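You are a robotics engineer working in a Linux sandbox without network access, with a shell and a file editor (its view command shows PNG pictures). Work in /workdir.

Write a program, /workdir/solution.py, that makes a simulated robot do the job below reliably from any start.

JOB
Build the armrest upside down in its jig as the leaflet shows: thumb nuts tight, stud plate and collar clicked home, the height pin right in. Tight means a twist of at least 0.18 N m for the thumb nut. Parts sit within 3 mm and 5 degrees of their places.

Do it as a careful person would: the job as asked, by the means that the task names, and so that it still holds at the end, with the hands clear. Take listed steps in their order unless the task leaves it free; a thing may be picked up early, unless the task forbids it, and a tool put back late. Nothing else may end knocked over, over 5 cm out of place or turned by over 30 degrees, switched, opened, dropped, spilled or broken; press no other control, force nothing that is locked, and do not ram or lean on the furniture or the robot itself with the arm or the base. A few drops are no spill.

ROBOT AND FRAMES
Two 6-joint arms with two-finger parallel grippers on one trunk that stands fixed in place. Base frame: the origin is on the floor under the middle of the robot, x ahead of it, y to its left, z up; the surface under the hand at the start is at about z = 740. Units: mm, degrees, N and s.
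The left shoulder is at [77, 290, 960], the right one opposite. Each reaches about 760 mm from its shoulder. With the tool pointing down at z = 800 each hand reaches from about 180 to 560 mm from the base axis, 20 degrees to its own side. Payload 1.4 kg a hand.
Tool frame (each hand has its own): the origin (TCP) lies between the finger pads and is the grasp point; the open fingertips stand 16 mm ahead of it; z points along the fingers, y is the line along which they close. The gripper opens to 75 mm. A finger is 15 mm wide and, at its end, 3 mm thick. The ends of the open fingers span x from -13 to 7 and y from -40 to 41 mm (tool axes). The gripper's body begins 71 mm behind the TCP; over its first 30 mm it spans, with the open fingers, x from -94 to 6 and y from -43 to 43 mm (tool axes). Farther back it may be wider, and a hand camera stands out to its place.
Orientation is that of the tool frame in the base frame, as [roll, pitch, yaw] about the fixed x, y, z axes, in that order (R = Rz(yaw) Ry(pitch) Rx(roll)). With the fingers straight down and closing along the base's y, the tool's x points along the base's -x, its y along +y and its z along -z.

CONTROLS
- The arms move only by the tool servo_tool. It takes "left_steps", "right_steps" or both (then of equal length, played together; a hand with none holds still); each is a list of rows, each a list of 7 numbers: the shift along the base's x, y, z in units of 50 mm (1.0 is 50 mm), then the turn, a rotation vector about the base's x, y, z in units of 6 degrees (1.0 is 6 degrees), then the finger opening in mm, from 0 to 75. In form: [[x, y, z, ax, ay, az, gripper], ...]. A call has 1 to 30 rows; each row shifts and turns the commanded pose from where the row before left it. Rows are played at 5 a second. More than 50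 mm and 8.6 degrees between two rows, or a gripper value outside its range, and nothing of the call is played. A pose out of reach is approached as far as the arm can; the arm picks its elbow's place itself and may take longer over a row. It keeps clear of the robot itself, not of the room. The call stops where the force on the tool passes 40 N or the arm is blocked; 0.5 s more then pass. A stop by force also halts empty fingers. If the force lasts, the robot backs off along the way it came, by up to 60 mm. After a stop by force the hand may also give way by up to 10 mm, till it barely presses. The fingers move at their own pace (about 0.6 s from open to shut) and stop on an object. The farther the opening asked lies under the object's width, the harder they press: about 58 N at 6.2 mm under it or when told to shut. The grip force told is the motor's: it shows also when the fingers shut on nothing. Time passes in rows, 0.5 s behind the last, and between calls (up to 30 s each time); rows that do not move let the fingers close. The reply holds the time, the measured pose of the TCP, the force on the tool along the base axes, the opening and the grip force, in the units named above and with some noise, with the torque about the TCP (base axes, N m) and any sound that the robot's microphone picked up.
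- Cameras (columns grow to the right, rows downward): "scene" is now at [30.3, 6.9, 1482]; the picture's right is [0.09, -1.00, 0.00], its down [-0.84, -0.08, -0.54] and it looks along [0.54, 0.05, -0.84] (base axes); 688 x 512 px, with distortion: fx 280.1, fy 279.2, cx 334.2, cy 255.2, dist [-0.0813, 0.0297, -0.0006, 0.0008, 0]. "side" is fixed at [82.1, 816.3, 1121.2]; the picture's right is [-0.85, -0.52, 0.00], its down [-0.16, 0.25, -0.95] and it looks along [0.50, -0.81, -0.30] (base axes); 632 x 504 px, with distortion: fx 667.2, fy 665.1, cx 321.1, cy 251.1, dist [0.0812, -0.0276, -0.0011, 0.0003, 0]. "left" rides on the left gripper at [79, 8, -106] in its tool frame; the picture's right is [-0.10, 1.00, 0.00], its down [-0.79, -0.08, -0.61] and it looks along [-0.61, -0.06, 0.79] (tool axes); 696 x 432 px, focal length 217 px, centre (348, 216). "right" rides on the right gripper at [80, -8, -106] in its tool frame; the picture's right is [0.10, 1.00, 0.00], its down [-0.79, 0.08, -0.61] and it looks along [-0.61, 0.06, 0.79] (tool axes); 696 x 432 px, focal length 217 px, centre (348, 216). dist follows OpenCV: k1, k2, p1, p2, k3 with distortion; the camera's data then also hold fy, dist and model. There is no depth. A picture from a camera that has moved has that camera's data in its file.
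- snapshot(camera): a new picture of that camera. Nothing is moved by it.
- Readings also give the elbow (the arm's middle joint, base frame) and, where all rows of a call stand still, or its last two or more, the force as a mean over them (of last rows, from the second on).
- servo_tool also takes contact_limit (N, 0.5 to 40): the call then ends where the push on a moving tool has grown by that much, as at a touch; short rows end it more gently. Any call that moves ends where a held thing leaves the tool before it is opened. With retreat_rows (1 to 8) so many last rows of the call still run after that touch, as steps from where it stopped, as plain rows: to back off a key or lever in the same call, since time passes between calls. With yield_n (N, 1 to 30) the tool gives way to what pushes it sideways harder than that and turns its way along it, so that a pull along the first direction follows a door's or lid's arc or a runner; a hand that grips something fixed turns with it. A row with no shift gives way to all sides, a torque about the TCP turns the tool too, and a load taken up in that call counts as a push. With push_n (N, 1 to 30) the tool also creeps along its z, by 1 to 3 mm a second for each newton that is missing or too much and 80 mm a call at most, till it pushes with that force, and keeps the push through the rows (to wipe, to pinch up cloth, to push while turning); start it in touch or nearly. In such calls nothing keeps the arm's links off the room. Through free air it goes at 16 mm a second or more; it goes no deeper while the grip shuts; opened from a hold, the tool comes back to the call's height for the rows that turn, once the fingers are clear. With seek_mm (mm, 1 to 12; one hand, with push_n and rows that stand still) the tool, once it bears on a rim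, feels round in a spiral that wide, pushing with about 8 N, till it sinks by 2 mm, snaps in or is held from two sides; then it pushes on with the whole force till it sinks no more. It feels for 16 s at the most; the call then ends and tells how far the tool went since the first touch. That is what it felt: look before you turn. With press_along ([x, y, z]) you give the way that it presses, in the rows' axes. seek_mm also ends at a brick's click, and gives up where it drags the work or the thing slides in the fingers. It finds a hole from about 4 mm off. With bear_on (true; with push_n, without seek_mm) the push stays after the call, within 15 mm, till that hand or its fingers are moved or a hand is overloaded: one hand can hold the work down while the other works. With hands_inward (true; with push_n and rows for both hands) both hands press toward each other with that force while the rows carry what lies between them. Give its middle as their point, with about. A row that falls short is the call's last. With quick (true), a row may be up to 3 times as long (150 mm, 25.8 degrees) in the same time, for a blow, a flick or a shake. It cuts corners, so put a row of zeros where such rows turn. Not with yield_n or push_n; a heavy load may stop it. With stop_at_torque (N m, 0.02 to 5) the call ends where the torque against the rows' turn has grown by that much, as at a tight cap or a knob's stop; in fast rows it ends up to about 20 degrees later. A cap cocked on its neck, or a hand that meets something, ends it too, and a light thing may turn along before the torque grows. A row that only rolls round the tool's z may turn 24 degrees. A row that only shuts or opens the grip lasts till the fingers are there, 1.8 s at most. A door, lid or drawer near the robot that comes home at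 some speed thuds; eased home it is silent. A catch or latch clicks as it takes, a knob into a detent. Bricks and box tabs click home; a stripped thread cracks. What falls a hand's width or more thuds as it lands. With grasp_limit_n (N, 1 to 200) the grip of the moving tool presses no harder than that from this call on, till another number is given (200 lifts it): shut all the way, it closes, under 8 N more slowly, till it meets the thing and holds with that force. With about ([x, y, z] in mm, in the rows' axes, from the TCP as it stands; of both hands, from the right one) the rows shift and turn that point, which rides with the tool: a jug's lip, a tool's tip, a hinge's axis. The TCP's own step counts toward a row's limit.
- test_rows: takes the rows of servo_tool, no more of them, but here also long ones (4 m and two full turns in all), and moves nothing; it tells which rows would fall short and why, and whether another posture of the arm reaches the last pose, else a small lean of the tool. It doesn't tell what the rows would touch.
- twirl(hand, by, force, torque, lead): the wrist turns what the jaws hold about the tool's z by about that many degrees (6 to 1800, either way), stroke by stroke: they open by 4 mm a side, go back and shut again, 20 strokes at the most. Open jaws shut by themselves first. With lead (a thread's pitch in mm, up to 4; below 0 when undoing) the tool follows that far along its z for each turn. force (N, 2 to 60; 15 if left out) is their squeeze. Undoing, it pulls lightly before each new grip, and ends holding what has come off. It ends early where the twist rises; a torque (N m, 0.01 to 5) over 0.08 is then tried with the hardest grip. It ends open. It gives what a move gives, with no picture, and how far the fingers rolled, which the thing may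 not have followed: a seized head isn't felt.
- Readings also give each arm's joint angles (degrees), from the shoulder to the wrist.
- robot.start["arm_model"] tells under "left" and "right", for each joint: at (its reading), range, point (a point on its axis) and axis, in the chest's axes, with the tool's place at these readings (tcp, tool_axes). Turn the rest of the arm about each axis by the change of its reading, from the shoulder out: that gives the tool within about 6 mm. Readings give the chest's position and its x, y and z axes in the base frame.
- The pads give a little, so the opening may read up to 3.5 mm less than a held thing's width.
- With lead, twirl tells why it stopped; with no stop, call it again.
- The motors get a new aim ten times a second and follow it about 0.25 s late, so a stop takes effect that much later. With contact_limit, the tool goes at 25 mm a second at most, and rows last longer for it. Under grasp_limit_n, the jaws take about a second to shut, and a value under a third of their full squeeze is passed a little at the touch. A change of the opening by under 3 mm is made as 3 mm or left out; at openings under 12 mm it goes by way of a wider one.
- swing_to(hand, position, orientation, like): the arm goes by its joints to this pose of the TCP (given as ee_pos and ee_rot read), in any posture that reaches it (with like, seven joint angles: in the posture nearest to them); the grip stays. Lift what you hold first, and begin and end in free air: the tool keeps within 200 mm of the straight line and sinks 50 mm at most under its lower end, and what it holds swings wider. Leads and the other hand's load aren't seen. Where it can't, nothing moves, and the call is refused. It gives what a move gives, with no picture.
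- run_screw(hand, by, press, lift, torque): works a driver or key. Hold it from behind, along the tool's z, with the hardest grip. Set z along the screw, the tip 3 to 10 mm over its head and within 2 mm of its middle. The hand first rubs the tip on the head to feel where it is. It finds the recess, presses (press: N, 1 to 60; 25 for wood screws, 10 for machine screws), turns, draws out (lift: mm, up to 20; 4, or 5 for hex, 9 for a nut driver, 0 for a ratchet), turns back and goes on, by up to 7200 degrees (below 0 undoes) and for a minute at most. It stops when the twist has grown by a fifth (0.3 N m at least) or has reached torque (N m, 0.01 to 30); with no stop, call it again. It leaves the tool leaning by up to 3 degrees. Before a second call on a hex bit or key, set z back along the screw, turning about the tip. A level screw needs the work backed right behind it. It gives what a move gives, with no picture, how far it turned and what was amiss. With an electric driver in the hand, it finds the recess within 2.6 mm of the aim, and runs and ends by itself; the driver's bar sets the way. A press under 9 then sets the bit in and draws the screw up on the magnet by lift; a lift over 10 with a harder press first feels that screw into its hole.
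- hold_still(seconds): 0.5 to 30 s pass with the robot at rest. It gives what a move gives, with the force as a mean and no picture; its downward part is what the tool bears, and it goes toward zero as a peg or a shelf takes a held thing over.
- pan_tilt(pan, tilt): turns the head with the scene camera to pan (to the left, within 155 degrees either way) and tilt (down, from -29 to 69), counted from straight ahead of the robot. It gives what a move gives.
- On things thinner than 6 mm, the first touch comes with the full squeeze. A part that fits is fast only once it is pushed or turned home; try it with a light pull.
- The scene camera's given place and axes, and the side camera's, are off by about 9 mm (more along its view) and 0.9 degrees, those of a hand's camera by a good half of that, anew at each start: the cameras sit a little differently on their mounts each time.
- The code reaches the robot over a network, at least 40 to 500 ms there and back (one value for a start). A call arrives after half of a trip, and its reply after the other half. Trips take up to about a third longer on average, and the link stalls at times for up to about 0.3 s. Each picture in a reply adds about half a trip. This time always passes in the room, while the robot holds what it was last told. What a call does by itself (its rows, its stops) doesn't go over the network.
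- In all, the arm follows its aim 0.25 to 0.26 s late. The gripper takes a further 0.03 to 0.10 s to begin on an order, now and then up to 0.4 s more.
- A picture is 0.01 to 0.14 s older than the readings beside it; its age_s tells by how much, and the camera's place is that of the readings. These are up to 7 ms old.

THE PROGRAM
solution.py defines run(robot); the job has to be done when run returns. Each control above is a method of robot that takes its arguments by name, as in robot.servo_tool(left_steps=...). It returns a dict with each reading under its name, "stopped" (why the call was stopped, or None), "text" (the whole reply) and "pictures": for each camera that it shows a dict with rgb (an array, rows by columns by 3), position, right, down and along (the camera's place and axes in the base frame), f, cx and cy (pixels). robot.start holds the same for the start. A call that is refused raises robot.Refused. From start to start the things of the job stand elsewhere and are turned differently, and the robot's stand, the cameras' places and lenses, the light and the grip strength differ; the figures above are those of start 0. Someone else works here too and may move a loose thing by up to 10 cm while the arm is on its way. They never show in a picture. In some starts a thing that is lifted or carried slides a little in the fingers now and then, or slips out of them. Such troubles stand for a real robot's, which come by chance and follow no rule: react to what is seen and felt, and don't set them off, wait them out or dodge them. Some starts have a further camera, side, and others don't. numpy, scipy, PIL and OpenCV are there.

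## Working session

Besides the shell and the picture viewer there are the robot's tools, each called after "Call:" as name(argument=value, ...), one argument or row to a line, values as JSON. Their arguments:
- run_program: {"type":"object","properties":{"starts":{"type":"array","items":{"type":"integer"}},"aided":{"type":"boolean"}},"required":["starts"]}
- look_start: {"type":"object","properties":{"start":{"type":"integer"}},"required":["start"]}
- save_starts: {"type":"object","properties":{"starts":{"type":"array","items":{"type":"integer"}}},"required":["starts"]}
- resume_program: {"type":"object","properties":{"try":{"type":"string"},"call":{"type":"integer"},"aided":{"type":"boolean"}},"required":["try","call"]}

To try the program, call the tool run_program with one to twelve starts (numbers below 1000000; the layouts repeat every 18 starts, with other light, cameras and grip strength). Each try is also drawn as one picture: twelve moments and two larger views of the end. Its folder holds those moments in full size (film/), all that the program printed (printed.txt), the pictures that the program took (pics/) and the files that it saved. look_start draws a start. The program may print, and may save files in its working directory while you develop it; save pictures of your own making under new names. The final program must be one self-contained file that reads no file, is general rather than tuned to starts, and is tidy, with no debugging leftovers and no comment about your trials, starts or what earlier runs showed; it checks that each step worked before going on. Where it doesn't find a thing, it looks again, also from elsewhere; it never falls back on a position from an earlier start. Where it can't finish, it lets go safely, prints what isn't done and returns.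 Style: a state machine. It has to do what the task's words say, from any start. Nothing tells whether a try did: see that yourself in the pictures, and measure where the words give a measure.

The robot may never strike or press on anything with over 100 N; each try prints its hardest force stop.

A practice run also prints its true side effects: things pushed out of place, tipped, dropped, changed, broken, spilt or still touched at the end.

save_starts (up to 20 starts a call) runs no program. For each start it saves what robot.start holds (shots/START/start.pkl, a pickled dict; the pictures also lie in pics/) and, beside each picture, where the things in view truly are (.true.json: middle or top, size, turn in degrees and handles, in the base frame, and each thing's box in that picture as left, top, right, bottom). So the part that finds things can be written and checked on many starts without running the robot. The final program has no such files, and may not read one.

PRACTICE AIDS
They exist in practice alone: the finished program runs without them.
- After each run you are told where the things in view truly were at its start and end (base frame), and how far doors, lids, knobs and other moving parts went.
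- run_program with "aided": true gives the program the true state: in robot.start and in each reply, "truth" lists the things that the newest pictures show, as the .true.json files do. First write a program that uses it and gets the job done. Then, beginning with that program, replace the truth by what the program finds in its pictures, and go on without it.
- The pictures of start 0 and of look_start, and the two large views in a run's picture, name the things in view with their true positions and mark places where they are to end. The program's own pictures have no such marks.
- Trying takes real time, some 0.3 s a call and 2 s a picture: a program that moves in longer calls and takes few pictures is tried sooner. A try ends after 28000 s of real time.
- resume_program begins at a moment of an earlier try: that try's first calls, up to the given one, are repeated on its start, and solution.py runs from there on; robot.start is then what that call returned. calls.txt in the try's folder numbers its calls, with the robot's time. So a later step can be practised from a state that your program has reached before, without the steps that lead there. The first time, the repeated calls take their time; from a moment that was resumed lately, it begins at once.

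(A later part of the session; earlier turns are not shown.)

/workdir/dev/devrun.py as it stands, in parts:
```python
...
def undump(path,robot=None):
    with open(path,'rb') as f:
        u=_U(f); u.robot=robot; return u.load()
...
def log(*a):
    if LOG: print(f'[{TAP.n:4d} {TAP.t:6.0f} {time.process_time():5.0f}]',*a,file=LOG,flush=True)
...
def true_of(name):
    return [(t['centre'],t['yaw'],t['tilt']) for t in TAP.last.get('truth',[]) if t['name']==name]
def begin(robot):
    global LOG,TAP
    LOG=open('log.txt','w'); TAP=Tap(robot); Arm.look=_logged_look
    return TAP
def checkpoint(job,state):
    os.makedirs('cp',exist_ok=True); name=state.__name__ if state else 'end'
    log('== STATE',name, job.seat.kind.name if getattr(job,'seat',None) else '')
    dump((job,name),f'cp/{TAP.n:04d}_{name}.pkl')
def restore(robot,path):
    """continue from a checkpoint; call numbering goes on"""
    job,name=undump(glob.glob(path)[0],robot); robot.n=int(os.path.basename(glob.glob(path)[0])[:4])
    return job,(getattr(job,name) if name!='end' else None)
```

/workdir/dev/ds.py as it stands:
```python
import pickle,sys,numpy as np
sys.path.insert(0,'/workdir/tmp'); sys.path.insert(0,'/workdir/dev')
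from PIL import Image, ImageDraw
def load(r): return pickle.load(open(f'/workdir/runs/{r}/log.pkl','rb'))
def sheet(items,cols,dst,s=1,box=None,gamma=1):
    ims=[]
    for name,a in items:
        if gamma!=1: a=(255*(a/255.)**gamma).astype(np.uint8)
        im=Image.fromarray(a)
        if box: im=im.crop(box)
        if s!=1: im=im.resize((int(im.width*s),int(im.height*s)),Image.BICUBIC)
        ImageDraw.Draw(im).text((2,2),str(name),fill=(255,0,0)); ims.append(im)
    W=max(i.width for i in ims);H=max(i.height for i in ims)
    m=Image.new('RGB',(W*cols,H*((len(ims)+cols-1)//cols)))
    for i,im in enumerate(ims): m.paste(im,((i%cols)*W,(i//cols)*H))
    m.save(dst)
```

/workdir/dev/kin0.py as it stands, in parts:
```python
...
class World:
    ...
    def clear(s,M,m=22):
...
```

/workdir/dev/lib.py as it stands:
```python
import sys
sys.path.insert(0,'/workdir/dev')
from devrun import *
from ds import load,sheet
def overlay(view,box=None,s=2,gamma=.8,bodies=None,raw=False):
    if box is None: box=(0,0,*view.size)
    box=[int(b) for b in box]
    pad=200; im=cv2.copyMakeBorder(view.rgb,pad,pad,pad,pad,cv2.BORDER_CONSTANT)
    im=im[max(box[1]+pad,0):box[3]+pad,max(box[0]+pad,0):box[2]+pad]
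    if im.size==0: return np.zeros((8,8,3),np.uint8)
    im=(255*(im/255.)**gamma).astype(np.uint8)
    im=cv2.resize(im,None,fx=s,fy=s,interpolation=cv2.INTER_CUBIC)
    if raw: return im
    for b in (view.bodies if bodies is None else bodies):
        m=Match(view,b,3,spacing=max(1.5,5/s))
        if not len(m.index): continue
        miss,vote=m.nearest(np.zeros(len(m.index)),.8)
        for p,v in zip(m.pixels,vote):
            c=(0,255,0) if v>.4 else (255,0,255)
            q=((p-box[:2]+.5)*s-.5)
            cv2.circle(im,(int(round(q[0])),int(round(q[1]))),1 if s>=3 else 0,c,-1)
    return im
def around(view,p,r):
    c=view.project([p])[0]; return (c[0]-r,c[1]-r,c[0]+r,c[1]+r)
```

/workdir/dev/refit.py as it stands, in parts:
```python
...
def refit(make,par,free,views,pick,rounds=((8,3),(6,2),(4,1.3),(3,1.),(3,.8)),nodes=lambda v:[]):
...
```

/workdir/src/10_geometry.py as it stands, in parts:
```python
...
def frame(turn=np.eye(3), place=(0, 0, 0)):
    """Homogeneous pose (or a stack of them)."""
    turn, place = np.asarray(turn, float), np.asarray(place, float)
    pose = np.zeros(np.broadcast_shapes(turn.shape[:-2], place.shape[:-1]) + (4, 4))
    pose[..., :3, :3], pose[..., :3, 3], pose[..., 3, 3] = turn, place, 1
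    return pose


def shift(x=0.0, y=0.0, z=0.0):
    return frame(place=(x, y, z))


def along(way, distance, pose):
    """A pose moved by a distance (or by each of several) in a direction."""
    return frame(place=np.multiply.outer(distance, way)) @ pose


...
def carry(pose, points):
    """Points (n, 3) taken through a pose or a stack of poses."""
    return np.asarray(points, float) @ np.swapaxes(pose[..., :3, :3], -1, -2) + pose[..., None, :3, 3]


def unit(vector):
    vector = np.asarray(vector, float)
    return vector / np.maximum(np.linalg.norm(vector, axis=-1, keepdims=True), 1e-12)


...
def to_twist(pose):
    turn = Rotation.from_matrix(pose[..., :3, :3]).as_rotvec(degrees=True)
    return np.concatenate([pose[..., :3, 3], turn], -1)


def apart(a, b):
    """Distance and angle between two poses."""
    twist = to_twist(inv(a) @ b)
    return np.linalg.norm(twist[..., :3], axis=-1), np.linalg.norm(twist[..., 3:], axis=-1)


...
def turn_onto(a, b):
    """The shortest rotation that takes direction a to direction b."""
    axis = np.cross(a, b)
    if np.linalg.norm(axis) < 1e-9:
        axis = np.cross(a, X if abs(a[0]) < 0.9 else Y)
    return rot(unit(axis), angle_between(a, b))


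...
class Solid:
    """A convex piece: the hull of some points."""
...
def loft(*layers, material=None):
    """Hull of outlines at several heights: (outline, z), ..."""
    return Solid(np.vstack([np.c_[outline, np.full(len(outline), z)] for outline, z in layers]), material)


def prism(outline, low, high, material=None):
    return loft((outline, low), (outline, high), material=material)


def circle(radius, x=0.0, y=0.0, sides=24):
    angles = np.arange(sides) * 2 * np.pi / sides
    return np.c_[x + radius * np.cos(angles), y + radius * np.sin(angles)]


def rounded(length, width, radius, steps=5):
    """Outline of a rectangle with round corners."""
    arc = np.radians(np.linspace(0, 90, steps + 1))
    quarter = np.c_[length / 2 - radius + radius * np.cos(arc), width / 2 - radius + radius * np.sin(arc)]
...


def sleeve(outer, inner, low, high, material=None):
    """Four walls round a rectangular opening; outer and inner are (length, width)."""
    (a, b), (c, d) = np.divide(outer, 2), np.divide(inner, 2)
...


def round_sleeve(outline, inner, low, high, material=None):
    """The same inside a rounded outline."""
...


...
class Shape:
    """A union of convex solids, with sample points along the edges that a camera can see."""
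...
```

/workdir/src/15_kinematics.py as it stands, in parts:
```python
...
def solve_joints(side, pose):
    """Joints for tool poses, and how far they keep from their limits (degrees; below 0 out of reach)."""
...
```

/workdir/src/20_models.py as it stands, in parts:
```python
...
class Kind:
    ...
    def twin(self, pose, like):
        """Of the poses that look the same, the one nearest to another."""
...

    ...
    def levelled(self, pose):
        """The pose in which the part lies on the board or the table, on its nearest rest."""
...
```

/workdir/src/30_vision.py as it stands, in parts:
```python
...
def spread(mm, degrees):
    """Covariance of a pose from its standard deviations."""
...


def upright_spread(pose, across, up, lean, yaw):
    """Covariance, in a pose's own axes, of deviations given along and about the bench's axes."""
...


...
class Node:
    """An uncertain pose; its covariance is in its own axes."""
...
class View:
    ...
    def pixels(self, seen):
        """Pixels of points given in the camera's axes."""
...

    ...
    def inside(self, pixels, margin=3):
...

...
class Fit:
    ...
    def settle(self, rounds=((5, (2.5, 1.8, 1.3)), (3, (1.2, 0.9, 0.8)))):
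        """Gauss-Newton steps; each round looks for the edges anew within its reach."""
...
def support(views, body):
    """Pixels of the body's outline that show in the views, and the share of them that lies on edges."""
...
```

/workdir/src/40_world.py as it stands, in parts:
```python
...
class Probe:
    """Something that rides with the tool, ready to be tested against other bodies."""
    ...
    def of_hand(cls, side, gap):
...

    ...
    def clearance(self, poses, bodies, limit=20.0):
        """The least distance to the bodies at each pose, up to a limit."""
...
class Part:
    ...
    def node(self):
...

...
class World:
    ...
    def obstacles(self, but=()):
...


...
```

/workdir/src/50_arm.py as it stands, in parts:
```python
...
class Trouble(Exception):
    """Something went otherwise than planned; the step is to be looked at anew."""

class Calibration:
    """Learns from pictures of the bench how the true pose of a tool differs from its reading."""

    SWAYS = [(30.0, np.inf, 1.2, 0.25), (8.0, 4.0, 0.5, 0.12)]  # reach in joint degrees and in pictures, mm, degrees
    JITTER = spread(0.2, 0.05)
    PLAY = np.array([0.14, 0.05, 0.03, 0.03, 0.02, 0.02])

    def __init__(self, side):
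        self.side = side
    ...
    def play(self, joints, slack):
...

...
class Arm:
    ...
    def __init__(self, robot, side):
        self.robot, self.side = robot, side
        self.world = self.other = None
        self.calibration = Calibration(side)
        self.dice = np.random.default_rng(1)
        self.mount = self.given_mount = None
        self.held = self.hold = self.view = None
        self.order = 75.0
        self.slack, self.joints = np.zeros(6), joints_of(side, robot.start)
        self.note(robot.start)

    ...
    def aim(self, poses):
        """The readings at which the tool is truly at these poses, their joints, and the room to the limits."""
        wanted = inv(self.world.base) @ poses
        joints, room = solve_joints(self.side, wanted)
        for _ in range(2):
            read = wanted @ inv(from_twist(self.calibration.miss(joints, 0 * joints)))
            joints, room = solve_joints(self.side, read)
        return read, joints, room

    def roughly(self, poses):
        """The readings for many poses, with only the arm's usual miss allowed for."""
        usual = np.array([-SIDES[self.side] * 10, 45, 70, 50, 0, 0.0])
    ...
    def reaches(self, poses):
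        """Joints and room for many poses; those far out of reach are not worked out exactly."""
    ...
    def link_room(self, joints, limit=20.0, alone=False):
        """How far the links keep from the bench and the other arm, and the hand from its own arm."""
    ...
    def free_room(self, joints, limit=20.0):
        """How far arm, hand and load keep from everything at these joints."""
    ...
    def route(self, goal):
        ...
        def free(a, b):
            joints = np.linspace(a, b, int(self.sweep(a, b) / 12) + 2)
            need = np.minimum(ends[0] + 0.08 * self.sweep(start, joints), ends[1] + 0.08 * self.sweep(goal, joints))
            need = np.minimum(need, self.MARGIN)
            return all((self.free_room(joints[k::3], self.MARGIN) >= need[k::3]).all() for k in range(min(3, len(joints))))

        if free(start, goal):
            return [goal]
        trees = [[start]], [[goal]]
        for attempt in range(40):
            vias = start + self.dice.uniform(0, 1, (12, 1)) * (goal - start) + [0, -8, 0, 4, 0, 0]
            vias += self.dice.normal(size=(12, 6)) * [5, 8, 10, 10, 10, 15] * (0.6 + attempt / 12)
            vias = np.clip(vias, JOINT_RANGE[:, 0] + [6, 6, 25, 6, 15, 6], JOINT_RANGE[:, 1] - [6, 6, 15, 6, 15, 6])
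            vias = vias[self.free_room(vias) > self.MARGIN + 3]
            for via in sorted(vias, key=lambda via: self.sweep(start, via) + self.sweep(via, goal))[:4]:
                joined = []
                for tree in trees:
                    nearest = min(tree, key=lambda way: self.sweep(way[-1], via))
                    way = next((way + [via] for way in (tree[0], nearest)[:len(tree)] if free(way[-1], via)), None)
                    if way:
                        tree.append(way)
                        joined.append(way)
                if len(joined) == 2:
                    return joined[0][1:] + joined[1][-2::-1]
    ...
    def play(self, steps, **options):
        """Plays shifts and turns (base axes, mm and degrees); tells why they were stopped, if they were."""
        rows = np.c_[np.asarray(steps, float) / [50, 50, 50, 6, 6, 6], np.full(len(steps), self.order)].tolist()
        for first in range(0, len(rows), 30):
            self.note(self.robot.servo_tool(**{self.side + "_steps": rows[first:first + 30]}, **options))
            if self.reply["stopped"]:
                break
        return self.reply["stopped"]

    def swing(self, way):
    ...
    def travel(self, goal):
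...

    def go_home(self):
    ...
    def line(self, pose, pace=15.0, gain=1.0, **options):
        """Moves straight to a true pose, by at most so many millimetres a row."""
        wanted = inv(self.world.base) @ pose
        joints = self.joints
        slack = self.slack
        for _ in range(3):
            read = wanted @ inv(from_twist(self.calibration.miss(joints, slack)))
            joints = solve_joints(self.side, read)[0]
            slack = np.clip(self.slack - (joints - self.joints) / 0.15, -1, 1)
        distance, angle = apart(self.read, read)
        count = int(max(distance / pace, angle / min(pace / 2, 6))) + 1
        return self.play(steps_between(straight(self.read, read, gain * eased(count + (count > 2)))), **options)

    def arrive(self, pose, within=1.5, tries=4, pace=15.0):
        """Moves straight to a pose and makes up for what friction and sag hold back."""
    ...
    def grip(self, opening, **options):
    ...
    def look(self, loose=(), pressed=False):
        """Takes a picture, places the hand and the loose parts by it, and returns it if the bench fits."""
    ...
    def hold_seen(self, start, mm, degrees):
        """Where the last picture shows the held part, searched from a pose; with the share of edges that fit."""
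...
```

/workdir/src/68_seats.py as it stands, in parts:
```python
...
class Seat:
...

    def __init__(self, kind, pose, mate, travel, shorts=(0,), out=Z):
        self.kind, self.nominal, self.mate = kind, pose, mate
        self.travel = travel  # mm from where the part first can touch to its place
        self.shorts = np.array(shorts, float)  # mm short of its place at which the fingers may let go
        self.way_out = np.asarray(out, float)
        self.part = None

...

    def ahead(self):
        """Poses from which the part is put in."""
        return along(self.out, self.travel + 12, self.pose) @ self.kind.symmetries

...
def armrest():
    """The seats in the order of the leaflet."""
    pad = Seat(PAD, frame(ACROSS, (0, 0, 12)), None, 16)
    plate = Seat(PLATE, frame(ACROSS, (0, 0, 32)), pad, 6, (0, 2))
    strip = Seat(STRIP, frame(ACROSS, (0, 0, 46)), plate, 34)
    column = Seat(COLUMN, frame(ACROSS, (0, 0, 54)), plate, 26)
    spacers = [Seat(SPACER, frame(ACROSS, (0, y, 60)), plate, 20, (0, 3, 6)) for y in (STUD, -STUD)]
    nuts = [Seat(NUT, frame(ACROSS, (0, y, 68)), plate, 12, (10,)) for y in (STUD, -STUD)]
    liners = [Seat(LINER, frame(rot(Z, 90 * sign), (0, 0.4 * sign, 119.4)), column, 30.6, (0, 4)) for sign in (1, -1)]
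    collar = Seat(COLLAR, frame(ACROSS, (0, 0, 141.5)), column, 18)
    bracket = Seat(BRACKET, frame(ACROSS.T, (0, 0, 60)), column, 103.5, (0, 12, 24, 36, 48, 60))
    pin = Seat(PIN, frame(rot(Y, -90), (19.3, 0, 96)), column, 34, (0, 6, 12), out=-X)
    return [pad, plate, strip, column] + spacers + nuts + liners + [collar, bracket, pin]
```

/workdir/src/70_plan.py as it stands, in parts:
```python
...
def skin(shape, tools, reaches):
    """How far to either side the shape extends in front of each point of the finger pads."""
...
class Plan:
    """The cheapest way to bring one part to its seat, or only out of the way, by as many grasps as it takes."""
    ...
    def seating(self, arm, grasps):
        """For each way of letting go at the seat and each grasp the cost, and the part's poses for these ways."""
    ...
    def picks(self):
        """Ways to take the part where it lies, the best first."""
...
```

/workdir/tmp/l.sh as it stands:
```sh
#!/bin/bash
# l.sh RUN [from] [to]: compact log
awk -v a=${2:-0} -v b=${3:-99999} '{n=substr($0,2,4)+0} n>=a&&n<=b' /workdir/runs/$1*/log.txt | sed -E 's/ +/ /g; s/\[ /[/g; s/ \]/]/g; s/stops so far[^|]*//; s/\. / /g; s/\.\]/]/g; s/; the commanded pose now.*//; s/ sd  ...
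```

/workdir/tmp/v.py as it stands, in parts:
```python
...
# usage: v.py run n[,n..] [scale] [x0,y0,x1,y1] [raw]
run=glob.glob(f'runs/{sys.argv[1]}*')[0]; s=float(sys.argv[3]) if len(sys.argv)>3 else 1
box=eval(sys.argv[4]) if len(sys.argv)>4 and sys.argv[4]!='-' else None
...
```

```bash
cd /workdir && python3 - <<'EOF'
import re
p='src/50_arm.py'; s=open(p).read()
# router: lifted vias first
s=s.replace('''        trees = [[start]], [[goal]]
        for attempt in range(40):
            vias = start + self.dice.uniform(0, 1, (12, 1)) * (goal - start) + [0, -8, 0, 4, 0, 0]
            vias += self.dice.normal(size=(12, 6)) * [5, 8, 10, 10, 10, 15] * (0.6 + attempt / 12)
            vias = np.clip(vias, JOINT_RANGE[:, 0] + [6, 6, 25, 6, 15, 6], JOINT_RANGE[:, 1] - [6, 6, 15, 6, 15, 6])
            vias = vias[self.free_room(vias) > self.MARGIN + 3]
''','''        trees = [[start]], [[goal]]
        for attempt in range(50):
            share = np.clip(self.dice.uniform(-0.3, 1.3, (12, 1)), 0, 1)
            vias = start + share * (goal - start) + self.dice.uniform(0.3, 1.6, (12, 1)) * [0, -8, 0, 4, 0, 0]
            vias += self.dice.normal(size=(12, 6)) * [5, 8, 10, 10, 10, 15] * self.dice.uniform(0, 0.6 + attempt / 10, (12, 1))
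            vias = np.clip(vias, JOINT_RANGE[:, 0] + [6, 6, 28, 3, 12, 3], JOINT_RANGE[:, 1] - [6, 6, 15, 3, 12, 3])
            vias = vias[self.free_room(vias) > self.MARGIN + 3]
''')
s=s.replace('''            if self.reply["stopped"]:
                break
        return self.reply["stopped"]
''','''            self.clicks += "snap" in self.reply["text"] or "click" in self.reply["text"]
            if self.held and self.order == 0 and self.gap < self.pinch - 6:
                raise Dropped(self.held)
            if self.reply["stopped"]:
                break
        return self.reply["stopped"]

    def press(self, way, newtons, seconds, **options):
        """Creeps in a direction of the bench frame until the tool pushes with a force."""
        way = self.world.base[:3, :3].T @ way
        return self.play(np.zeros((int(5 * seconds), 6)), push_n=newtons, press_along=way.tolist(), **options)
''')
s=s.replace('''        self.order = 75.0
''','''        self.order, self.pinch, self.clicks = 75.0, 0.0, 0
''')
s=s.replace('''class Calibration:''','''class Missing(Trouble):
    """A part is not where it was thought to be."""

    def __init__(self, part):
        super().__init__(f"the {part.kind.name} is not where it was")
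        self.part = part


class Dropped(Trouble):
    def __init__(self, part):
        super().__init__(f"the {part.kind.name} has slipped out of the fingers")


class Calibration:''')
s=s.replace('''            joints = solve_joints(self.side, read)[0]
            slack = np.clip(self.slack - (joints - self.joints) / 0.15, -1, 1)
''','''            joints, room = solve_joints(self.side, read)
            slack = np.clip(self.slack - (joints - self.joints) / 0.15, -1, 1)
        if room < -3:
            raise Trouble(f"the {self.side} arm does not reach that far")
''')
open(p,'w').write(s)

p='src/68_seats.py'; s=open(p).read()
s=s.replace('''    def __init__(self, kind, pose, mate, travel, shorts=(0,), out=Z):
        self.kind, self.nominal, self.mate = kind, pose, mate
''','''    def __init__(self, kind, pose, mate, travel, shorts=(0,), out=Z, snap=0.0):
        self.kind, self.nominal, self.mate = kind, pose, mate
        self.snap = snap  # the last mm of the way, which take a firm push
''')
s=s.replace('''    def ahead(self):''','''    def lack(self, pose):
        """How far the middle of a part at some pose stands short of this seat."""
        middles = carry(np.array([pose, self.pose]), [self.kind.shape.centre])[:, 0]
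        return (middles[0] - middles[1]) @ self.out

    def ahead(self):''')
s=s.replace("pad, 6, (0, 2))","pad, 6, (0, 2), snap=2)").replace("column, 18)","column, 18, snap=2)")
open(p,'w').write(s)
EOF
cat > src/75_skills.py <<'EOF'
# ---------------------------------------------------------------- what a hand does with a part

def shows_there(view, part):
    """Whether a picture bears out the part's pose: True, False, or None if too little of it would show."""
    shown, share = support([view], part.body)
    if share < 0.5 and shown > 40: log('support', part.kind.name, round(shown), round(share, 2))
    return None if shown < 40 else bool(share > 0.33)


def way_back(arm, tool, opening):
    """The direction in which the open hand best leaves a pose, and how far it goes to be clear."""
    hand, best = Probe.of_hand(arm.side, opening), []
    distances = np.arange(5, 101, 5.0)
    for way in unit(np.array([Z - tool[:3, 2], -tool[:3, 2], Z, Z - tool[:3, 2] + 0.7 * tool[:3, 0],
                              -tool[:3, 2] - 0.6 * tool[:3, 0], Z - tool[:3, 2] - 0.7 * X])):
        poses = along(way, distances, tool)
        joints, room = arm.reaches(poses)
        free = np.minimum(hand.clearance(poses, arm.world.obstacles(), 13), arm.link_room(joints, 13))
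        count = max(1, min(np.argmin(np.r_[(room > 1.5) & (free > -0.5), False]),
                           np.argmax(np.r_[(free > 12) & (distances > 38), True]) + 1))
        best.append((free[count - 1] / 2 + min(count, 6) + 2 * min(free[:count].min(), 4) - count / 20, way, distances[count - 1]))
    return max(best, key=lambda offer: offer[0])[1:]


def widest(arm, tool, width, but):
    """The opening that leaves most room both to the part and to what stands around it."""
    openings = np.minimum(width + np.array([6, 8, 11, 14, 18]), 75)
    rooms = [min(Probe.of_hand(arm.side, opening).clearance(tool[None], arm.world.obstacles(but), 10)[0], (opening - width) / 2)
             + 0.01 * opening for opening in openings]
    return openings[np.argmax(rooms)]


def steer(arm, goal, loose, within, tries=3):
    """Looks and corrects until the tool is at a goal that depends on what is seen."""
    for attempt in range(tries):
        arm.arrive(goal(), within, 2)
        view = arm.look(loose)
        if arm.held:
            follow_hold(arm)
        for part in loose[:1] if view else ():
            if not part.seated and shows_there(view, part) is False:
                raise Missing(part)
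        distance, angle = apart(arm.pose, goal())
        log('steer', to_twist(inv(goal()) @ arm.pose))
        if view and max(distance, 1.5 * angle) < within:
            break


def take(arm, part, grasp, tool):
    """Grips a part that lies free and measures how it sits in the fingers."""
    width, kind, planned = grasp.widths[0], part.kind, part.pose
    opening = widest(arm, tool, width, [part])
    way, distance = way_back(arm, tool, opening)
    log('take', kind.name, arm.side, 'open', opening, 'way', way, distance, 'grasp', to_twist(grasp.poses[0]), 'skew', grasp.skews[0])
    arm.grip(opening)
    arm.travel(arm.aim(along(way, distance, tool))[1])

    def goal(height):
        return lambda: along(way, height, kind.twin(part.pose, planned) @ inv(planned) @ tool)

    part.node.cov = part.node.cov + upright_spread(planned, 2, 0.05, 0.05, 2)
    steer(arm, goal(distance), [part], 6.0, 1)
    if distance > 25:
        steer(arm, goal(18), [part], 2.0, 2)
    steer(arm, goal(4), [part], 1.5, 2)
    arm.arrive(goal(0)(), 0.8, 2)
    log('at', to_twist(inv(goal(0)()) @ arm.pose))
    arm.grip(0)
    if not (-14 if grasp.skews[0] else -6) < arm.gap - width < 3:
        raise Trouble(f"the fingers closed to {arm.gap:.0f} mm on the {kind.name}")
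    level = grasp.skews[0] < 4
    part.node.pose = arm.pose @ centred(kind, inv(arm.pose) @ part.pose, width)
    part.node.cov = part.node.cov + upright_spread(part.pose, 1.0, 0.05 if level else 1.0, 0.05 if level else 3.0, 1.0)
    view = arm.look([part])
    hold = inv(view.chain[0].pose if view else arm.pose) @ part.pose
    arm.held, arm.hold, arm.pinch = part, Node(hold), arm.gap
    arm.shown = hold_in_picture(arm, hold)
    log('hold', to_twist(inv(grasp.poses[0]) @ inv(kind.twin(hold, inv(grasp.poses[0])))), 'bias', to_twist(inv(hold) @ arm.shown))


def lift(arm):
    """Raises the held part until it is clear of its neighbours."""
    heights = np.arange(15, 71, 5.0)
    joints, room = arm.reaches(along(Z, heights, arm.pose))
    enough = (room < 3) | (arm.free_room(joints) > arm.MARGIN + 8)
    if arm.line(along(Z, heights[np.argmax(enough | (heights == 70))], arm.pose), pace=8):
        raise Trouble(f"the {arm.held.kind.name} does not come up")
    arm.look()
    follow_hold(arm)


def centred(kind, hold, width):
    """The hold with the part midway between the fingers."""
    half = skin(kind.shape, inv(hold)[None], np.array([width / 2 + 8])).max((1, 2))
    return shift(y=(half[1] - half[0]) / 2) @ hold if np.isfinite(half).all() else hold


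def hold_in_picture(arm, start):
    """Where the last picture shows the held part: near a pose, or farther off if that fits clearly better."""
    (near, near_share), (far, far_share) = arm.hold_seen(start, 1.0, 2.0), arm.hold_seen(start, 5.0, 8.0)
    log('   shares', round(near_share, 2), round(far_share, 2), to_twist(inv(start) @ near), to_twist(inv(start) @ far))
    return far if far_share > near_share + 0.06 else near


def follow_hold(arm):
    """Compares the held part with how it last showed, and takes over any change."""
    shown = hold_in_picture(arm, arm.shown)
    moved = [arm.lens.pixels(carry(inv(arm.mount.pose) @ pose, arm.held.kind.shape.cloud)) for pose in (arm.shown, shown)]
    change = np.sqrt(np.mean((moved[1] - moved[0])[arm.lens.inside(moved[0])] ** 2) * 2)
    if change > 0.9:
        log('SLIP', change)
        arm.hold = Node(shown @ inv(arm.shown) @ arm.hold.pose)
        arm.shown = shown


def let_go(arm):
    """Opens the fingers and draws the hand back."""
    part, tool = arm.held, arm.pose
    part.put(tool @ arm.hold.pose, spread(1, 1))
    arm.held = arm.hold = None
    opening = widest(arm, tool, arm.gap + 2, [part])
    arm.grip(opening)
    way, distance = way_back(arm, tool, opening)
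    arm.line(along(way, max(distance, 10), tool), pace=10)


def find_among(view, part, poses, cov):
    """Fits a part from each of some poses and keeps the one that the picture bears out best; gives its share."""
    results = []
    for pose in poses:
        part.node.pose, part.node.cov = pose, cov(pose)
        fit = Fit([view], [part.node]).settle()
        shown, share = support([view], part.body)
        results.append(((share - 0.3) * np.sqrt(shown), share, part.pose, fit.cov + spread(0.1, 0.1)))
    _, share, part.node.pose, part.node.cov = max(results, key=lambda result: result[0])
    return share


class Insertion:
    """Brings the held part to its seat and works it in."""

    GENTLE, FIRM = 5.0, 27.0

    def __init__(self, arm, seat, release):
        self.arm, self.seat = arm, seat
        self.short = seat.lack(release)
        self.turn = inv(seat.pose) @ along(seat.out, -self.short, release)
        self.mates = [seat.mate.part] if seat.mate else []

    def goal(self, height):
        return lambda: along(self.seat.out, height, self.seat.pose @ self.turn) @ inv(self.arm.hold.pose)

    def lack(self):
        """How far the part still has to go, by a new picture."""
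        arm = self.arm
        arm.look(pressed=True)
        follow_hold(arm)
        pose = arm.view.chain[0].pose @ arm.hold.pose
        log('lack', to_twist(inv(self.seat.pose) @ self.seat.kind.twin(pose, self.seat.pose)), true_of(self.seat.kind.name))
        return self.seat.lack(pose)

    def approach(self):
        ahead = self.goal(self.seat.travel + 12)
        self.arm.travel(self.arm.aim(ahead())[1])
        steer(self.arm, ahead, self.mates, 5.0, 1)

    def enter(self):
        """Lines the part up and gets it past the rim; tells whether that worked."""
        arm, seat = self.arm, self.seat
        steer(arm, self.goal(seat.travel + 2.5), self.mates, 0.8, 5)
        stroke = min(seat.travel - max(self.short, seat.snap), 8)
        arm.line(self.goal(seat.travel - stroke - 2)(), pace=3)
        if self.lack() < seat.travel - min(stroke / 2, 3):
            return True
        arm.press(-seat.out, self.GENTLE + 3, 1, seek_mm=3)
        return self.lack() < seat.travel - min(stroke / 2, 3)

    def sink(self):
        """Brings the part the rest of the way; gives what it still lacks."""
        arm, seat = self.arm, self.seat
        if self.short > seat.snap:
            arm.line(self.goal(self.short)(), pace=4)
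            return self.lack() - self.short
        arm.press(-seat.out, self.GENTLE, 1.4 + seat.travel / 14)
        lack = self.lack()
        if seat.snap or lack > 2.5:
            arm.press(-seat.out, self.FIRM if seat.snap else 2.5 * self.GENTLE, 2.4)
            lack = self.lack()
        arm.press(-seat.out, 1, 1.6)
        return lack
EOF
cat > solution.py <<'EOF'
import sys; sys.path.insert(0,'/workdir/dev')
from devrun import *
def run(robot):
    robot=begin(robot)
    job,state=restore(robot,'/workdir/runs/011_start14/cp/0056_choose.pkl')
    w=job.world; job.seats=armrest()
    for a in job.arms: a.clicks=0; a.pinch=0
    for p in w.parts:
        if p.kind is not BRACKET and p.kind not in (STRIP,PIN): p.put(p.kind.levelled(p.pose),upright_spread(p.pose,1,.1,.1,1))
    for seat in job.seats[:6]:
        job.seat=seat
        _,c,arm,grasp,tool=pk=min([Plan(w,job.arms,p,seat).picks()[0] for p in w.parts if p.kind is seat.kind and not p.seated],key=lambda k:k.cost)
        plan=pk.plan; part=plan.part
        arm.other.go_home()
        take(arm,part,grasp,tool); lift(arm)
        g=copy.copy(grasp); g.poses=inv(arm.hold.pose)[None]
        costs,poses=plan.seating(arm,g); log('seating',costs.min(), 'planned', plan.seating(arm,grasp)[0].min())
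        if not np.isfinite(costs.min()): costs,poses=plan.seating(arm,grasp)
        ins=Insertion(arm,seat,poses[costs.argmin()]); log('short',ins.short)
        ins.approach()
        for k in range(3):
            if ins.enter(): break
            arm.press(-seat.out,1,1)
        log('sink',ins.sink())
        let_go(arm)
        v=arm.look()
        sh=find_among(v,part,[part.pose]+list(along(seat.out,np.arange(0,8,2.),seat.kind.twin(seat.pose,part.pose))),lambda p:spread(1,1))
        log('SEATED',seat.kind.name,sh,to_twist(inv(seat.pose)@seat.kind.twin(part.pose,seat.pose)),true_of(seat.kind.name))
        part.seated=True; seat.part=part
        checkpoint(job,job.choose)
EOF
cat > tmp/k.sh <<'EOF'
#!/bin/bash
# k.sh RUN [from] [to] [pattern to drop]: log without looks/shares/plain servo lines
/workdir/tmp/l.sh $1 ${2:-0} ${3:-99999} | grep -vE "${4:-look (left|right)|shares|servo [lr] [0-9]+ \[[^]]*\] g [0-9.]+ -> .*[0-9] *$}"
EOF
chmod +x tmp/k.sh; timeout 60 python3 -c "import solution"
```

```text
(no output)
```

Call:
resume_program(
  try="011_start14",
  call=56,
  aided=true,
)

```text
start 14: the program crashed; ended at 334 s after 157 calls; force stops 0; side effects: none; picture: runs/017_start14/film.png
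truly, at the start (base frame, mm): arm pad middle [349.0, -16.0, 753.0], turned -88.0 degrees; glide strip middle [608.0, 275.0, 760.0], turned -91.0 degrees; arm column middle [511.0, 267.0, 796.0], turned 98.0 degrees; spacer middle [627.0, -344.0, 752.0], turned -172.0 degrees; slide liner middle [523.0, -201.0, 768.0], turned -41.0 degrees; spacer middle [474.0, -228.0, 752.0], turned 82.0 degrees; slide liner middle [595.0, -216.0, 768.0], turned -91.0 degrees; seat bracket middle [561.0, -368.0, 753.0], turned -1.0 degrees; height pin middle [593.0, -275.0, 770.0], turned -90.0 degrees; stud plate middle [429.0, 279.0, 772.0], turned -89.0 degrees; thumb nut middle [425.0, -241.0, 760.0], turned -142.0 degrees; thumb nut middle [413.0, -375.0, 760.0], turned -90.0 degrees; column collar middle [471.0, -309.0, 759.0], turned -93.0 degrees
truly, at the end (base frame, mm): arm pad middle [508.0, 0.0, 765.0], turned -90.0 degrees; glide strip middle [507.0, 0.0, 792.0], turned -90.0 degrees; arm column middle [507.0, 0.0, 844.0], turned 90.0 degrees; spacer middle [627.0, -344.0, 752.0], turned -172.0 degrees; slide liner middle [523.0, -201.0, 768.0], turned -41.0 degrees; spacer middle [474.0, -228.0, 752.0], turned 82.0 degrees; slide liner middle [595.0, -216.0, 768.0], turned -91.0 degrees; seat bracket middle [561.0, -368.0, 753.0], turned -1.0 degrees; height pin middle [593.0, -275.0, 770.0], turned -90.0 degrees; stud plate middle [508.0, 0.0, 796.0], turned -90.0 degrees; thumb nut middle [425.0, -241.0, 760.0], turned -142.0 degrees; thumb nut middle [413.0, -375.0, 760.0], turned -90.0 degrees; column collar middle [471.0, -309.0, 759.0], turned -93.0 degrees; leaflet middle [798.0, 52.0, 873.0], turned -87.0 degrees
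Traceback (most recent call last):
  File "solution.py", line 12, in run
    _,c,arm,grasp,tool=pk=min([Plan(w,job.arms,p,seat).picks()[0] for p in w.parts if p.kind is seat.kind and not p.seated],key=lambda k:k.cost)
                               ~~~~~~~~~~~~~~~~~~~~~~~~~~~~~~~^^^
IndexError: list index out of range
```

```bash
cd /workdir && tmp/k.sh 017 | grep -v steer | cut -c1-210; ls runs/017*/cp
```

```text
[56 134 2] take arm pad right open 75.0 way [0.01 -0.17 0.98] 40.0 grasp [-3.76 0 26.34 0 160 0] skew 0
[66 147 2] at [-0.73 0.94 0.35 -0.09 0.13 -0.06]
[68 149 2] hold [0.58 -1.14 -0.15 -0.1 0.12 0.1] bias [1.82 -1.15 -2.43 -0.35 -1.03 -0.17]
[70 151 3] seating 0.5180775055390165 planned 0.507323094053749
[70 151 3] short 0.0
[90 171 4] lack [-0.43 -0.54 8.03 -0.27 0.01 -0.11] [([510.0, -1.0, 773.0], -90.0, 0)]
[91 175 4] servo r 12 [0 0 0 0 0 0] g 0.0 {'push_n': 5.0, 'press_along': [-5.535016651074132e-07, -4.929116482332936e-07, -0.9999999999997258]} -> [506.5 9.3 783.2] F [-5.7 -3.3 2.9] T [0 0.09 0.02] g
[92 175 4] lack [0.22 -1.09 -0.22 -0.46 0.04 -0.05] [([510.0, 0.0, 765.0], -90.0, 0)]
[93 178 4] servo r 8 [0 0 0 0 0 0] g 0.0 {'push_n': 1, 'press_along': [-5.535016651074132e-07, -4.929116482332936e-07, -0.9999999999997258]} -> [506.6 9.4 783.9] F [-1.9 -1.1 1] T [-0.08 0.05 0.02] ga
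[93 178 4] sink -0.22335901571200978
[96 181 4] SEATED arm pad 0.6557694523270109 [1 -0.51 -2.08 -0.7 -0.23 -0.3] [([509.0, 0.0, 765.0], -90.0, 0)]
[96 181 4] == STATE choose arm pad
[97 187 5] take stud plate left open 56.0 way [-0 0.17 0.98] 40.0 grasp [-3.76 0 23.84 0 160 0] skew 0.0
[109 202 6] at [0.33 -0.3 0.5 0.11 0.07 0]
[111 203 6] hold [0.53 0.23 -0.06 0.13 0.08 -0.02] bias [0.16 0.03 0.13 0.05 -0.28 0.02]
[113 206 7] seating 2.6561628049547763 planned 2.5428689450977653
[113 206 7] short 2.0000000000000107
[132 228 8] SLIP 1.0867893882092285
[132 228 8] lack [0.02 0.09 3.86 0.21 -0.31 -0.02] [([508.0, 0.0, 798.0], -90.0, 1)]
[134 230 8] lack [-0.04 0.33 3.17 0.76 0.35 0.27] [([508.0, 0.0, 797.0], -90.0, 0)]
[134 230 8] sink 1.1645536723378513
[137 234 9] SEATED stud plate 0.8843077503068106 [-0.09 0.93 3.5 0.33 1.18 0.17] [([508.0, 0.0, 797.0], -90.0, 0)]
[137 234 9] == STATE choose stud plate
[137 234 10] take glide strip left open 46.0 way [-0.12 0.23 0.97] 40.0 grasp [13.23 1.22 15.56 171.91 -6.32 -20.33] skew 7.964807629698294
[145 245 10] at [0.31 -0.1 0.62 -0.15 -0.05 -0.09]
[147 247 10] hold [-0.48 0 0.28 -0.44 0.1 -1.2] bias [0.01 0.02 0.01 0.01 0 -0.03]
[149 249 11] seating 1.3387812377844683 planned 1.370530114039686
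[149 249 11] short 0.0
[160 261 12] SLIP 0.904366799922038
[168 269 12] lack [-0.79 -0.74 27.7 -0.03 0.24 -0] [([508.0, -1.0, 820.0], -90.0, 1)]
[169 274 12] servo l 19 [0 0 0 0 0 0] g 0.0 {'push_n': 5.0, 'press_along': [0.009017078443331687, -0.013342209509286851, -0.9998703304637857]} -> [502.7 7.9 811] F [1.8 -1.3 7.5] T [0.06 0.14 0.01] ga
[170 274 12] lack [-0.31 -0.01 5.11 -0.1 0.21 0.37] [([507.0, -1.0, 797.0], -90.0, 1)]
[171 278 12] servo l 12 [0 0 0 0 0 0] g 0.0 {'push_n': 12.5, 'press_along': [0.009017078443331687, -0.013342209509286851, -0.9998703304637857]} -> [502.3 9.4 808.4] F [-0.5 0 11.9] T [0.12 0.24 0.05] 
[172 278 13] lack [-0.62 0.28 3.79 0 0.16 0.51] [([507.0, 0.0, 796.0], -90.0, 1)]
[173 281 13] servo l 8 [0 0 0 0 0 0] g 0.0 {'push_n': 1, 'press_along': [0.009017078443331687, -0.013342209509286851, -0.9998703304637857]} -> [502.3 8.4 810.6] F [1.8 -1.4 4.7] T [0.05 0.07 0.04] gap
[173 281 13] sink 3.7932444573408235
[176 285 13] SEATED glide strip 0.9450307685522777 [0.33 0.27 0.19 -0.09 -0.92 0.12] [([507.0, 0.0, 792.0], -90.0, 0)]
[176 285 13] == STATE choose glide strip
[176 285 13] take arm column left open 73.4 way [-0.17 -0.03 0.98] 70.0 grasp [-0 3.76 55.34 116.4 116.4 -20.53] skew 0.0
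[186 299 14] at [-0.47 0.08 1.25 -0.06 -0.08 0.13]
[188 301 14] hold [-0.71 0.08 0.3 -0.05 0.16 0.3] bias [0.01 0.21 0.26 0.01 0.02 -0]
[190 303 14] seating 0.6750252387868825 planned 0.6308899272624109
[190 303 14] short 0.0
[207 322 16] lack [-0.33 0.2 15.29 -0.11 0.1 -0.18] [([506.0, 1.0, 860.0], 90.0, 2)]
[208 326 16] servo l 16 [0 0 0 0 0 0] g 0.0 {'push_n': 5.0, 'press_along': [0.022553115533608396, -0.011164123143066926, -0.9996833095206582]} -> [504.1 -4 855.2] F [-1 0.6 4.2] T [0.46 0.09 0.08] gap
[209 326 17] lack [-0.08 0.37 -0.28 -0.79 -0.52 -0.25] [([506.0, 0.0, 845.0], 90.0, 2)]
[210 330 17] servo l 8 [0 0 0 0 0 0] g 0.0 {'push_n': 1, 'press_along': [0.022553115533608396, -0.011164123143066926, -0.9996833095206582]} -> [504.1 -4 855.3] F [-2 0.8 2.3] T [0.28 0.08 0.04] gap 55
[210 330 17] sink -0.28390642131367844
[213 334 17] SEATED arm column 0.697310798114424 [0.09 0.69 -0.33 0.79 -0.59 -0.36] [([507.0, 0.0, 844.0], 90.0, 0)]
[213 334 17] == STATE choose arm column
0096_choose.pkl
0137_choose.pkl
0176_choose.pkl
0213_choose.pkl
```

```bash
cd /workdir && grep -n "heard" runs/017*/raw.txt | head; cat dev/refit.py; timeout 60 python3 tmp/v.py 017 96,137,176,213 2.2 190,0,520,220 && echo ok
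```

```text
1715:heard: snap
"""Parametric refit of one shape over many views (tool poses marginalised)."""
from lib import *
def refit(make,par,free,views,pick,rounds=((8,3),(6,2),(4,1.3),(3,1.),(3,.8)),nodes=lambda v:[]):
    par=dict(par)
    for reach,width in rounds:
        shape=make(par); d=[]
        for k in free:
            s2=make({**par,k:par[k]+1e-3}); assert len(s2.corners)==len(shape.corners); d.append((s2.corners-shape.corners)/1e-3)
        d=np.array(d); H=np.eye(len(free))*0.05; g=np.zeros(len(free)); tot=np.zeros(2)
        for v in views:
            for b in v.bodies:
                if pick(b): b.shape=shape
            ns=[v.chain[0]]+nodes(v)
            for n in ns: n.cov=spread(3,1)
            fit=Fit([v],ns); fit.settle(((4,(1.5,1.)),))
            n=6*len(ns); A=np.zeros((n+len(free),)*2); A[:n,:n]=fit.prior_info; r=np.zeros(len(A))
            for m in fit.matches(reach):
                off,J=fit.jacobian(m); miss,vote=m.nearest(off,width); w=vote*m.weight/6
                P=np.zeros((len(off),len(free)))
                if m.body.shape is shape:
                    e=shape.ends[m.index]; sh=shape.share[m.index][None,:,None]
                    mv=(d[:,e[:,0]]*(1-sh)+d[:,e[:,1]]*sh)@(inv(v.pose)@m.body.pose)[:3,:3].T
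                    P=np.einsum('pnk,nk->np',mv,m.push); tot+=[m.weight@vote,m.weight.sum()]
                J=np.c_[J,P]; A+=J.T@(w[:,None]*J); r+=J.T@(w*miss)
            K=A[n:,:n]@np.linalg.inv(A[:n,:n]); H+=A[n:,n:]-K@A[:n,n:]; g+=r[n:]-K@r[:n]
        step=np.linalg.solve(H,g); sd=np.sqrt(np.diag(np.linalg.inv(H)))
        for k,s in zip(free,step): par[k]+=s
        print('share %.3f'%(tot[0]/tot[1]),' '.join('%s=%.2f'%(k,par[k]) for k in free),flush=True)
    print('sd',' '.join('%s=%.2f'%x for x in zip(free,sd)))
    return par
ok
```

View /workdir/tmp/a.png

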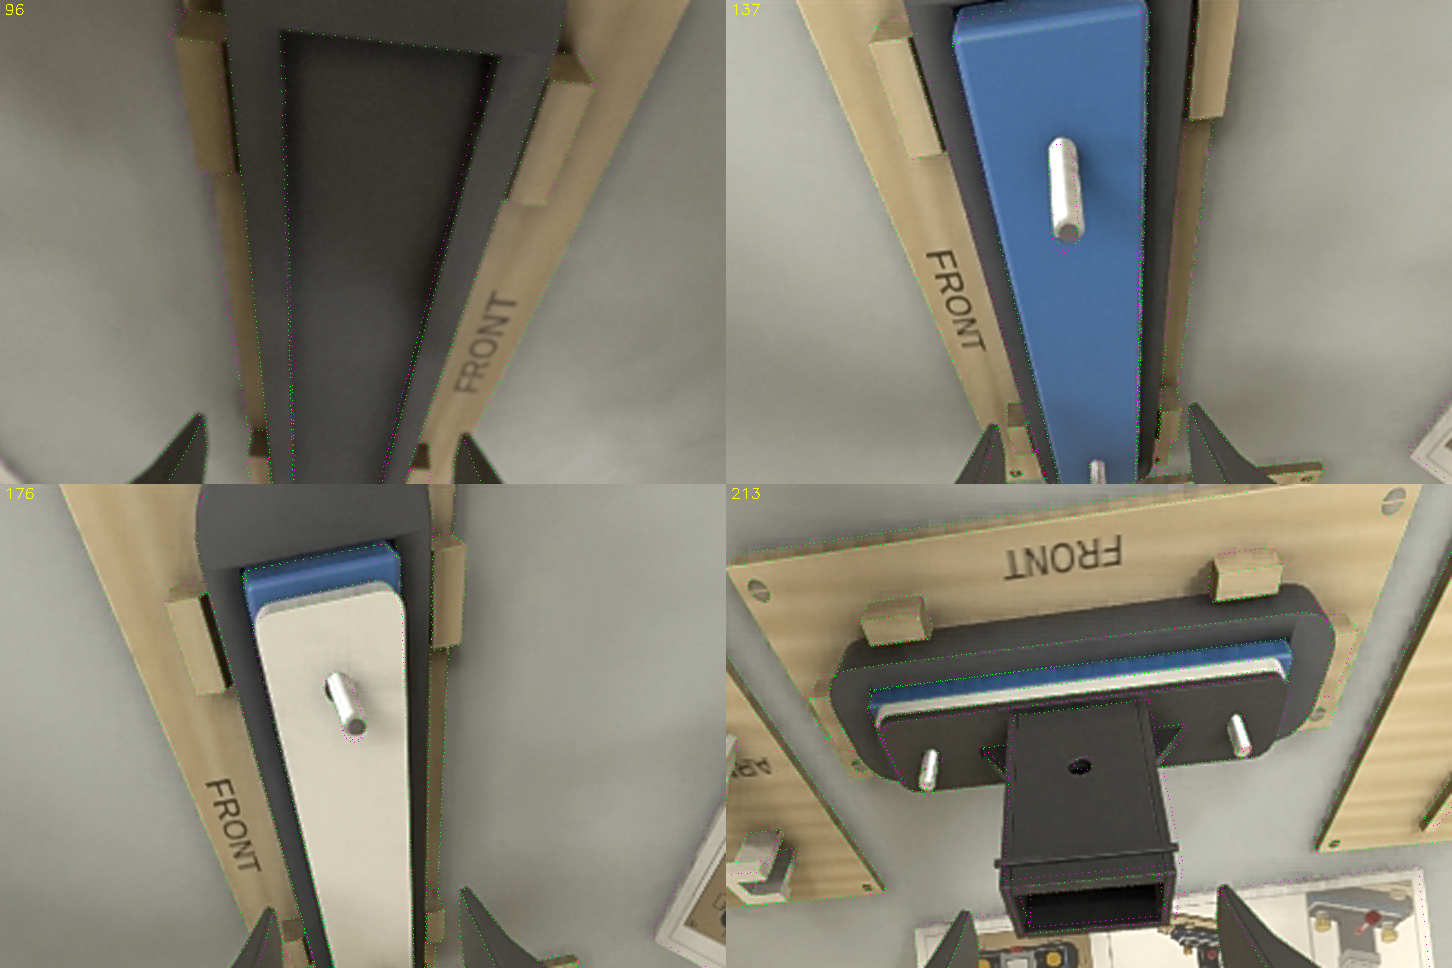

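```bash
cd /workdir && cat > tmp/r3.py <<'EOF'
import sys,glob; sys.path.insert(0,'dev')
from refit import *
which=sys.argv[1]
def soft(length,width,corner,low,high,edge,steps=1,material=None,under=None):
    arc=np.radians(np.linspace(0,90,5)); under=edge if under is None else under
    layers=[(rounded(length-2*under*(1-np.sin(a)),width-2*under*(1-np.sin(a)),max(corner-under*(1-np.sin(a)),.3),steps),low+under*(1-np.cos(a))) for a in arc]
    layers+=[(rounded(length-2*edge*(1-np.sin(a)),width-2*edge*(1-np.sin(a)),max(corner-edge*(1-np.sin(a)),.3),steps),high-edge*(1-np.cos(a))) for a in arc]
    return loft(*layers,material=material)
def plate(p):
    studs=[loft((circle(p['r'],x,0,16),15),(circle(p['r'],x,0,16),p['h']-p['c']),(circle(p['r2'],x,0,16),p['h']),material='metal') for x in (p['s'],-p['s'])]
    return Shape([soft(p['l'],p['w'],p['e']+.4,0,p['t'],p['e'],4)]+studs)
def pad(p):
    o=rounded(p['l'],p['w'],p['r']); 
    return Shape([prism(o,p['z0'],p['f'])]+round_sleeve(o,(p['il'],p['iw']),p['f'],p['t']))
def column(p):
    s=[prism(rounded(p['l'],p['w'],p['r']),0,p['f'])]+sleeve((p['ol'],p['ow']),(p['il'],p['iw']),p['f'],p['t'])
    s+=[box((-p['bl']/2,p['bl']/2),(k*p['ow']/2,k*p['bw']/2),(p['b0'],p['b1'])) for k in (1,-1)]
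    s+=[box((k*p['ol']/2,k*p['bl']/2),(-p['ow']/2,p['ow']/2),(p['b0'],p['b1'])) for k in (1,-1)]
    s+=[Solid([(k*x,y,z) for y in(-2.1,2.1) for x,z in((p['ol']/2,p['f']),(p['gx'],p['f']),(p['ol']/2,p['gz']))]) for k in (1,-1)]
    return Shape(s,[rim((0,k*p['ow']/2,p['hz']),Y*k,p['hr']) for k in (1,-1)])
K,make,par,free,zs={'plate':(PLATE,plate,dict(l=178,w=38,t=16,e=2.5,r=2.9,r2=1.8,c=1,h=48,s=66),'l w t e r r2 c h s'.split(),(8,32)),
 'pad':(PAD,pad,dict(l=220,w=58,r=18,z0=0,f=20,t=26,il=180,iw=39.4),'l w r z0 f t il iw'.split(),(0,12)),
 'column':(COLUMN,column,dict(l=170,w=36,r=8.6,f=6,ol=55.4,ow=29.3,il=48.2,iw=22.1,t=96,bl=57.4,bw=31.3,b0=86,b1=87.5,gx=44,gz=30,hz=42.2,hr=4),'l w r f ol ow il iw t bl bw b0 b1 gx gz hz hr'.split(),(8,56))}[which]
views=[]
for f in sorted(glob.glob('runs/017*/views/*.pkl')+glob.glob('runs/016*/views/*.pkl'))+sorted(glob.glob('runs/011*/views/*.pkl')):
    v=undump(f); bs=[b for b in v.bodies if b.shape is K.shape and b.trust]
    if not bs or '017' in f and which=='plate' and 135<int(f[-8:-4])<171: continue
    if support([v],bs[0])[0]<150: continue
    for b in v.bodies:
        if b.shape in (PAD.shape,PLATE.shape,STRIP.shape,COLUMN.shape) and b.trust:
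            P=b.pose; seated=abs(P[1,3])<20 and abs(P[0,3])<20
            z={PAD.shape:(0,12),PLATE.shape:(8,32),STRIP.shape:(16,48),COLUMN.shape:(8,56)}[b.shape][int(seated)]
            b.chain[-1].pose=frame(turn_onto(P[:3,2],Z)@P[:3,:3],(P[0,3],P[1,3],z))
            if b is not bs[0]: b.trust=0
    v.mine=bs[0]; views.append(v)
views=views[::max(1,len(views)//28)]; print(len(views))
class Pinned(Node):
    cov=property(lambda s:upright_spread(s.pose,2,.02,.02,1),lambda s,v:None)
for v in views: v.mine.chain=[Pinned(v.mine.pose)]
mine=[v.mine for v in views]
refit(make,par,free,views,lambda b:any(b is m for m in mine),rounds=((4,1.6),(3,1.2),(3,1),(3,.8),(3,.8)),nodes=lambda v:v.mine.chain)
ims=[overlay(v,None,1.1,bodies=[v.mine]) for v in views[::len(views)//4][:4]]
cv2.imwrite(f'tmp/{which}.png',np.vstack([np.hstack(ims[:2]),np.hstack(ims[2:])])[...,::-1])
EOF
(timeout 500 python3 tmp/r3.py plate 2>&1 | tail -4 & timeout 500 python3 tmp/r3.py pad 2>&1| tail -4; wait); timeout 300 python3 tmp/r3.py column 2>&1| tail -4
```

```text
share 0.860 l=179.02 w=38.04 t=15.66 e=1.85 r=3.00 r2=1.96 c=1.41 h=47.86 s=66.21
share 0.836 l=179.07 w=38.06 t=15.64 e=1.87 r=3.01 r2=1.96 c=1.53 h=47.89 s=66.20
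share 0.837 l=179.12 w=38.07 t=15.62 e=1.86 r=3.02 r2=1.97 c=1.61 h=47.91 s=66.22
sd l=0.48 w=0.15 t=0.21 e=0.29 r=0.02 r2=0.05 c=0.15 h=0.22 s=0.15
share 0.776 l=220.95 w=58.53 r=17.67 z0=-0.56 f=20.67 t=24.77 il=180.45 iw=39.98
share 0.737 l=221.05 w=58.55 r=17.66 z0=-0.56 f=20.69 t=24.66 il=180.63 iw=40.01
share 0.739 l=221.16 w=58.58 r=17.66 z0=-0.56 f=20.83 t=24.57 il=180.72 iw=40.03
sd l=0.29 w=0.10 r=0.14 z0=4.47 f=0.23 t=0.18 il=0.27 iw=0.08
share 0.736 l=170.55 w=35.96 r=7.91 f=5.69 ol=55.83 ow=29.31 il=48.49 iw=22.36 t=96.18 bl=56.98 bw=31.15 b0=86.98 b1=87.55 gx=44.21 gz=29.89 hz=41.71 hr=4.36
share 0.713 l=170.55 w=35.95 r=7.88 f=5.69 ol=55.83 ow=29.32 il=48.45 iw=22.30 t=96.19 bl=57.01 bw=31.46 b0=87.23 b1=87.58 gx=44.27 gz=29.92 hz=41.73 hr=4.37
share 0.715 l=170.55 w=35.95 r=7.88 f=5.69 ol=55.83 ow=29.33 il=48.45 iw=22.29 t=96.19 bl=56.92 bw=31.84 b0=87.38 b1=87.61 gx=44.29 gz=29.93 hz=41.74 hr=4.36
sd l=0.14 w=0.05 r=0.10 f=0.05 ol=0.09 ow=0.04 il=0.20 iw=0.17 t=0.04 bl=0.34 bw=0.22 b0=0.08 b1=0.06 gx=0.11 gz=0.14 hz=0.14 hr=0.10
```

```bash
cd /workdir && cat > tmp/c.py <<'EOF'
import sys,glob; sys.path.insert(0,'dev')
from lib import *
# c.py run scale gamma n:x0,y0,x1,y1[:o] ...
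run=glob.glob(f'runs/{sys.argv[1]}*')[0]; s=float(sys.argv[2]); g=float(sys.argv[3]); ims=[]
for a in sys.argv[4:]:
    a=a.split(':'); v=undump(f'{run}/views/{int(a[0]):04d}.pkl')
    im=overlay(v,eval(a[1]),s,gamma=g,raw=len(a)<3).copy(); cv2.putText(im,a[0],(4,14),0,.5,(255,255,0),1); ims.append(im)
H=max(i.shape[0] for i in ims)
cv2.imwrite('tmp/a.png',np.hstack([cv2.copyMakeBorder(i,0,H-i.shape[0],0,4,0) for i in ims])[...,::-1])
EOF
timeout 60 python3 tmp/c.py 017 4 0.45 213:220,30,330,130 213:300,120,420,215 176:260,0,380,80
```

```text
(no output)
```

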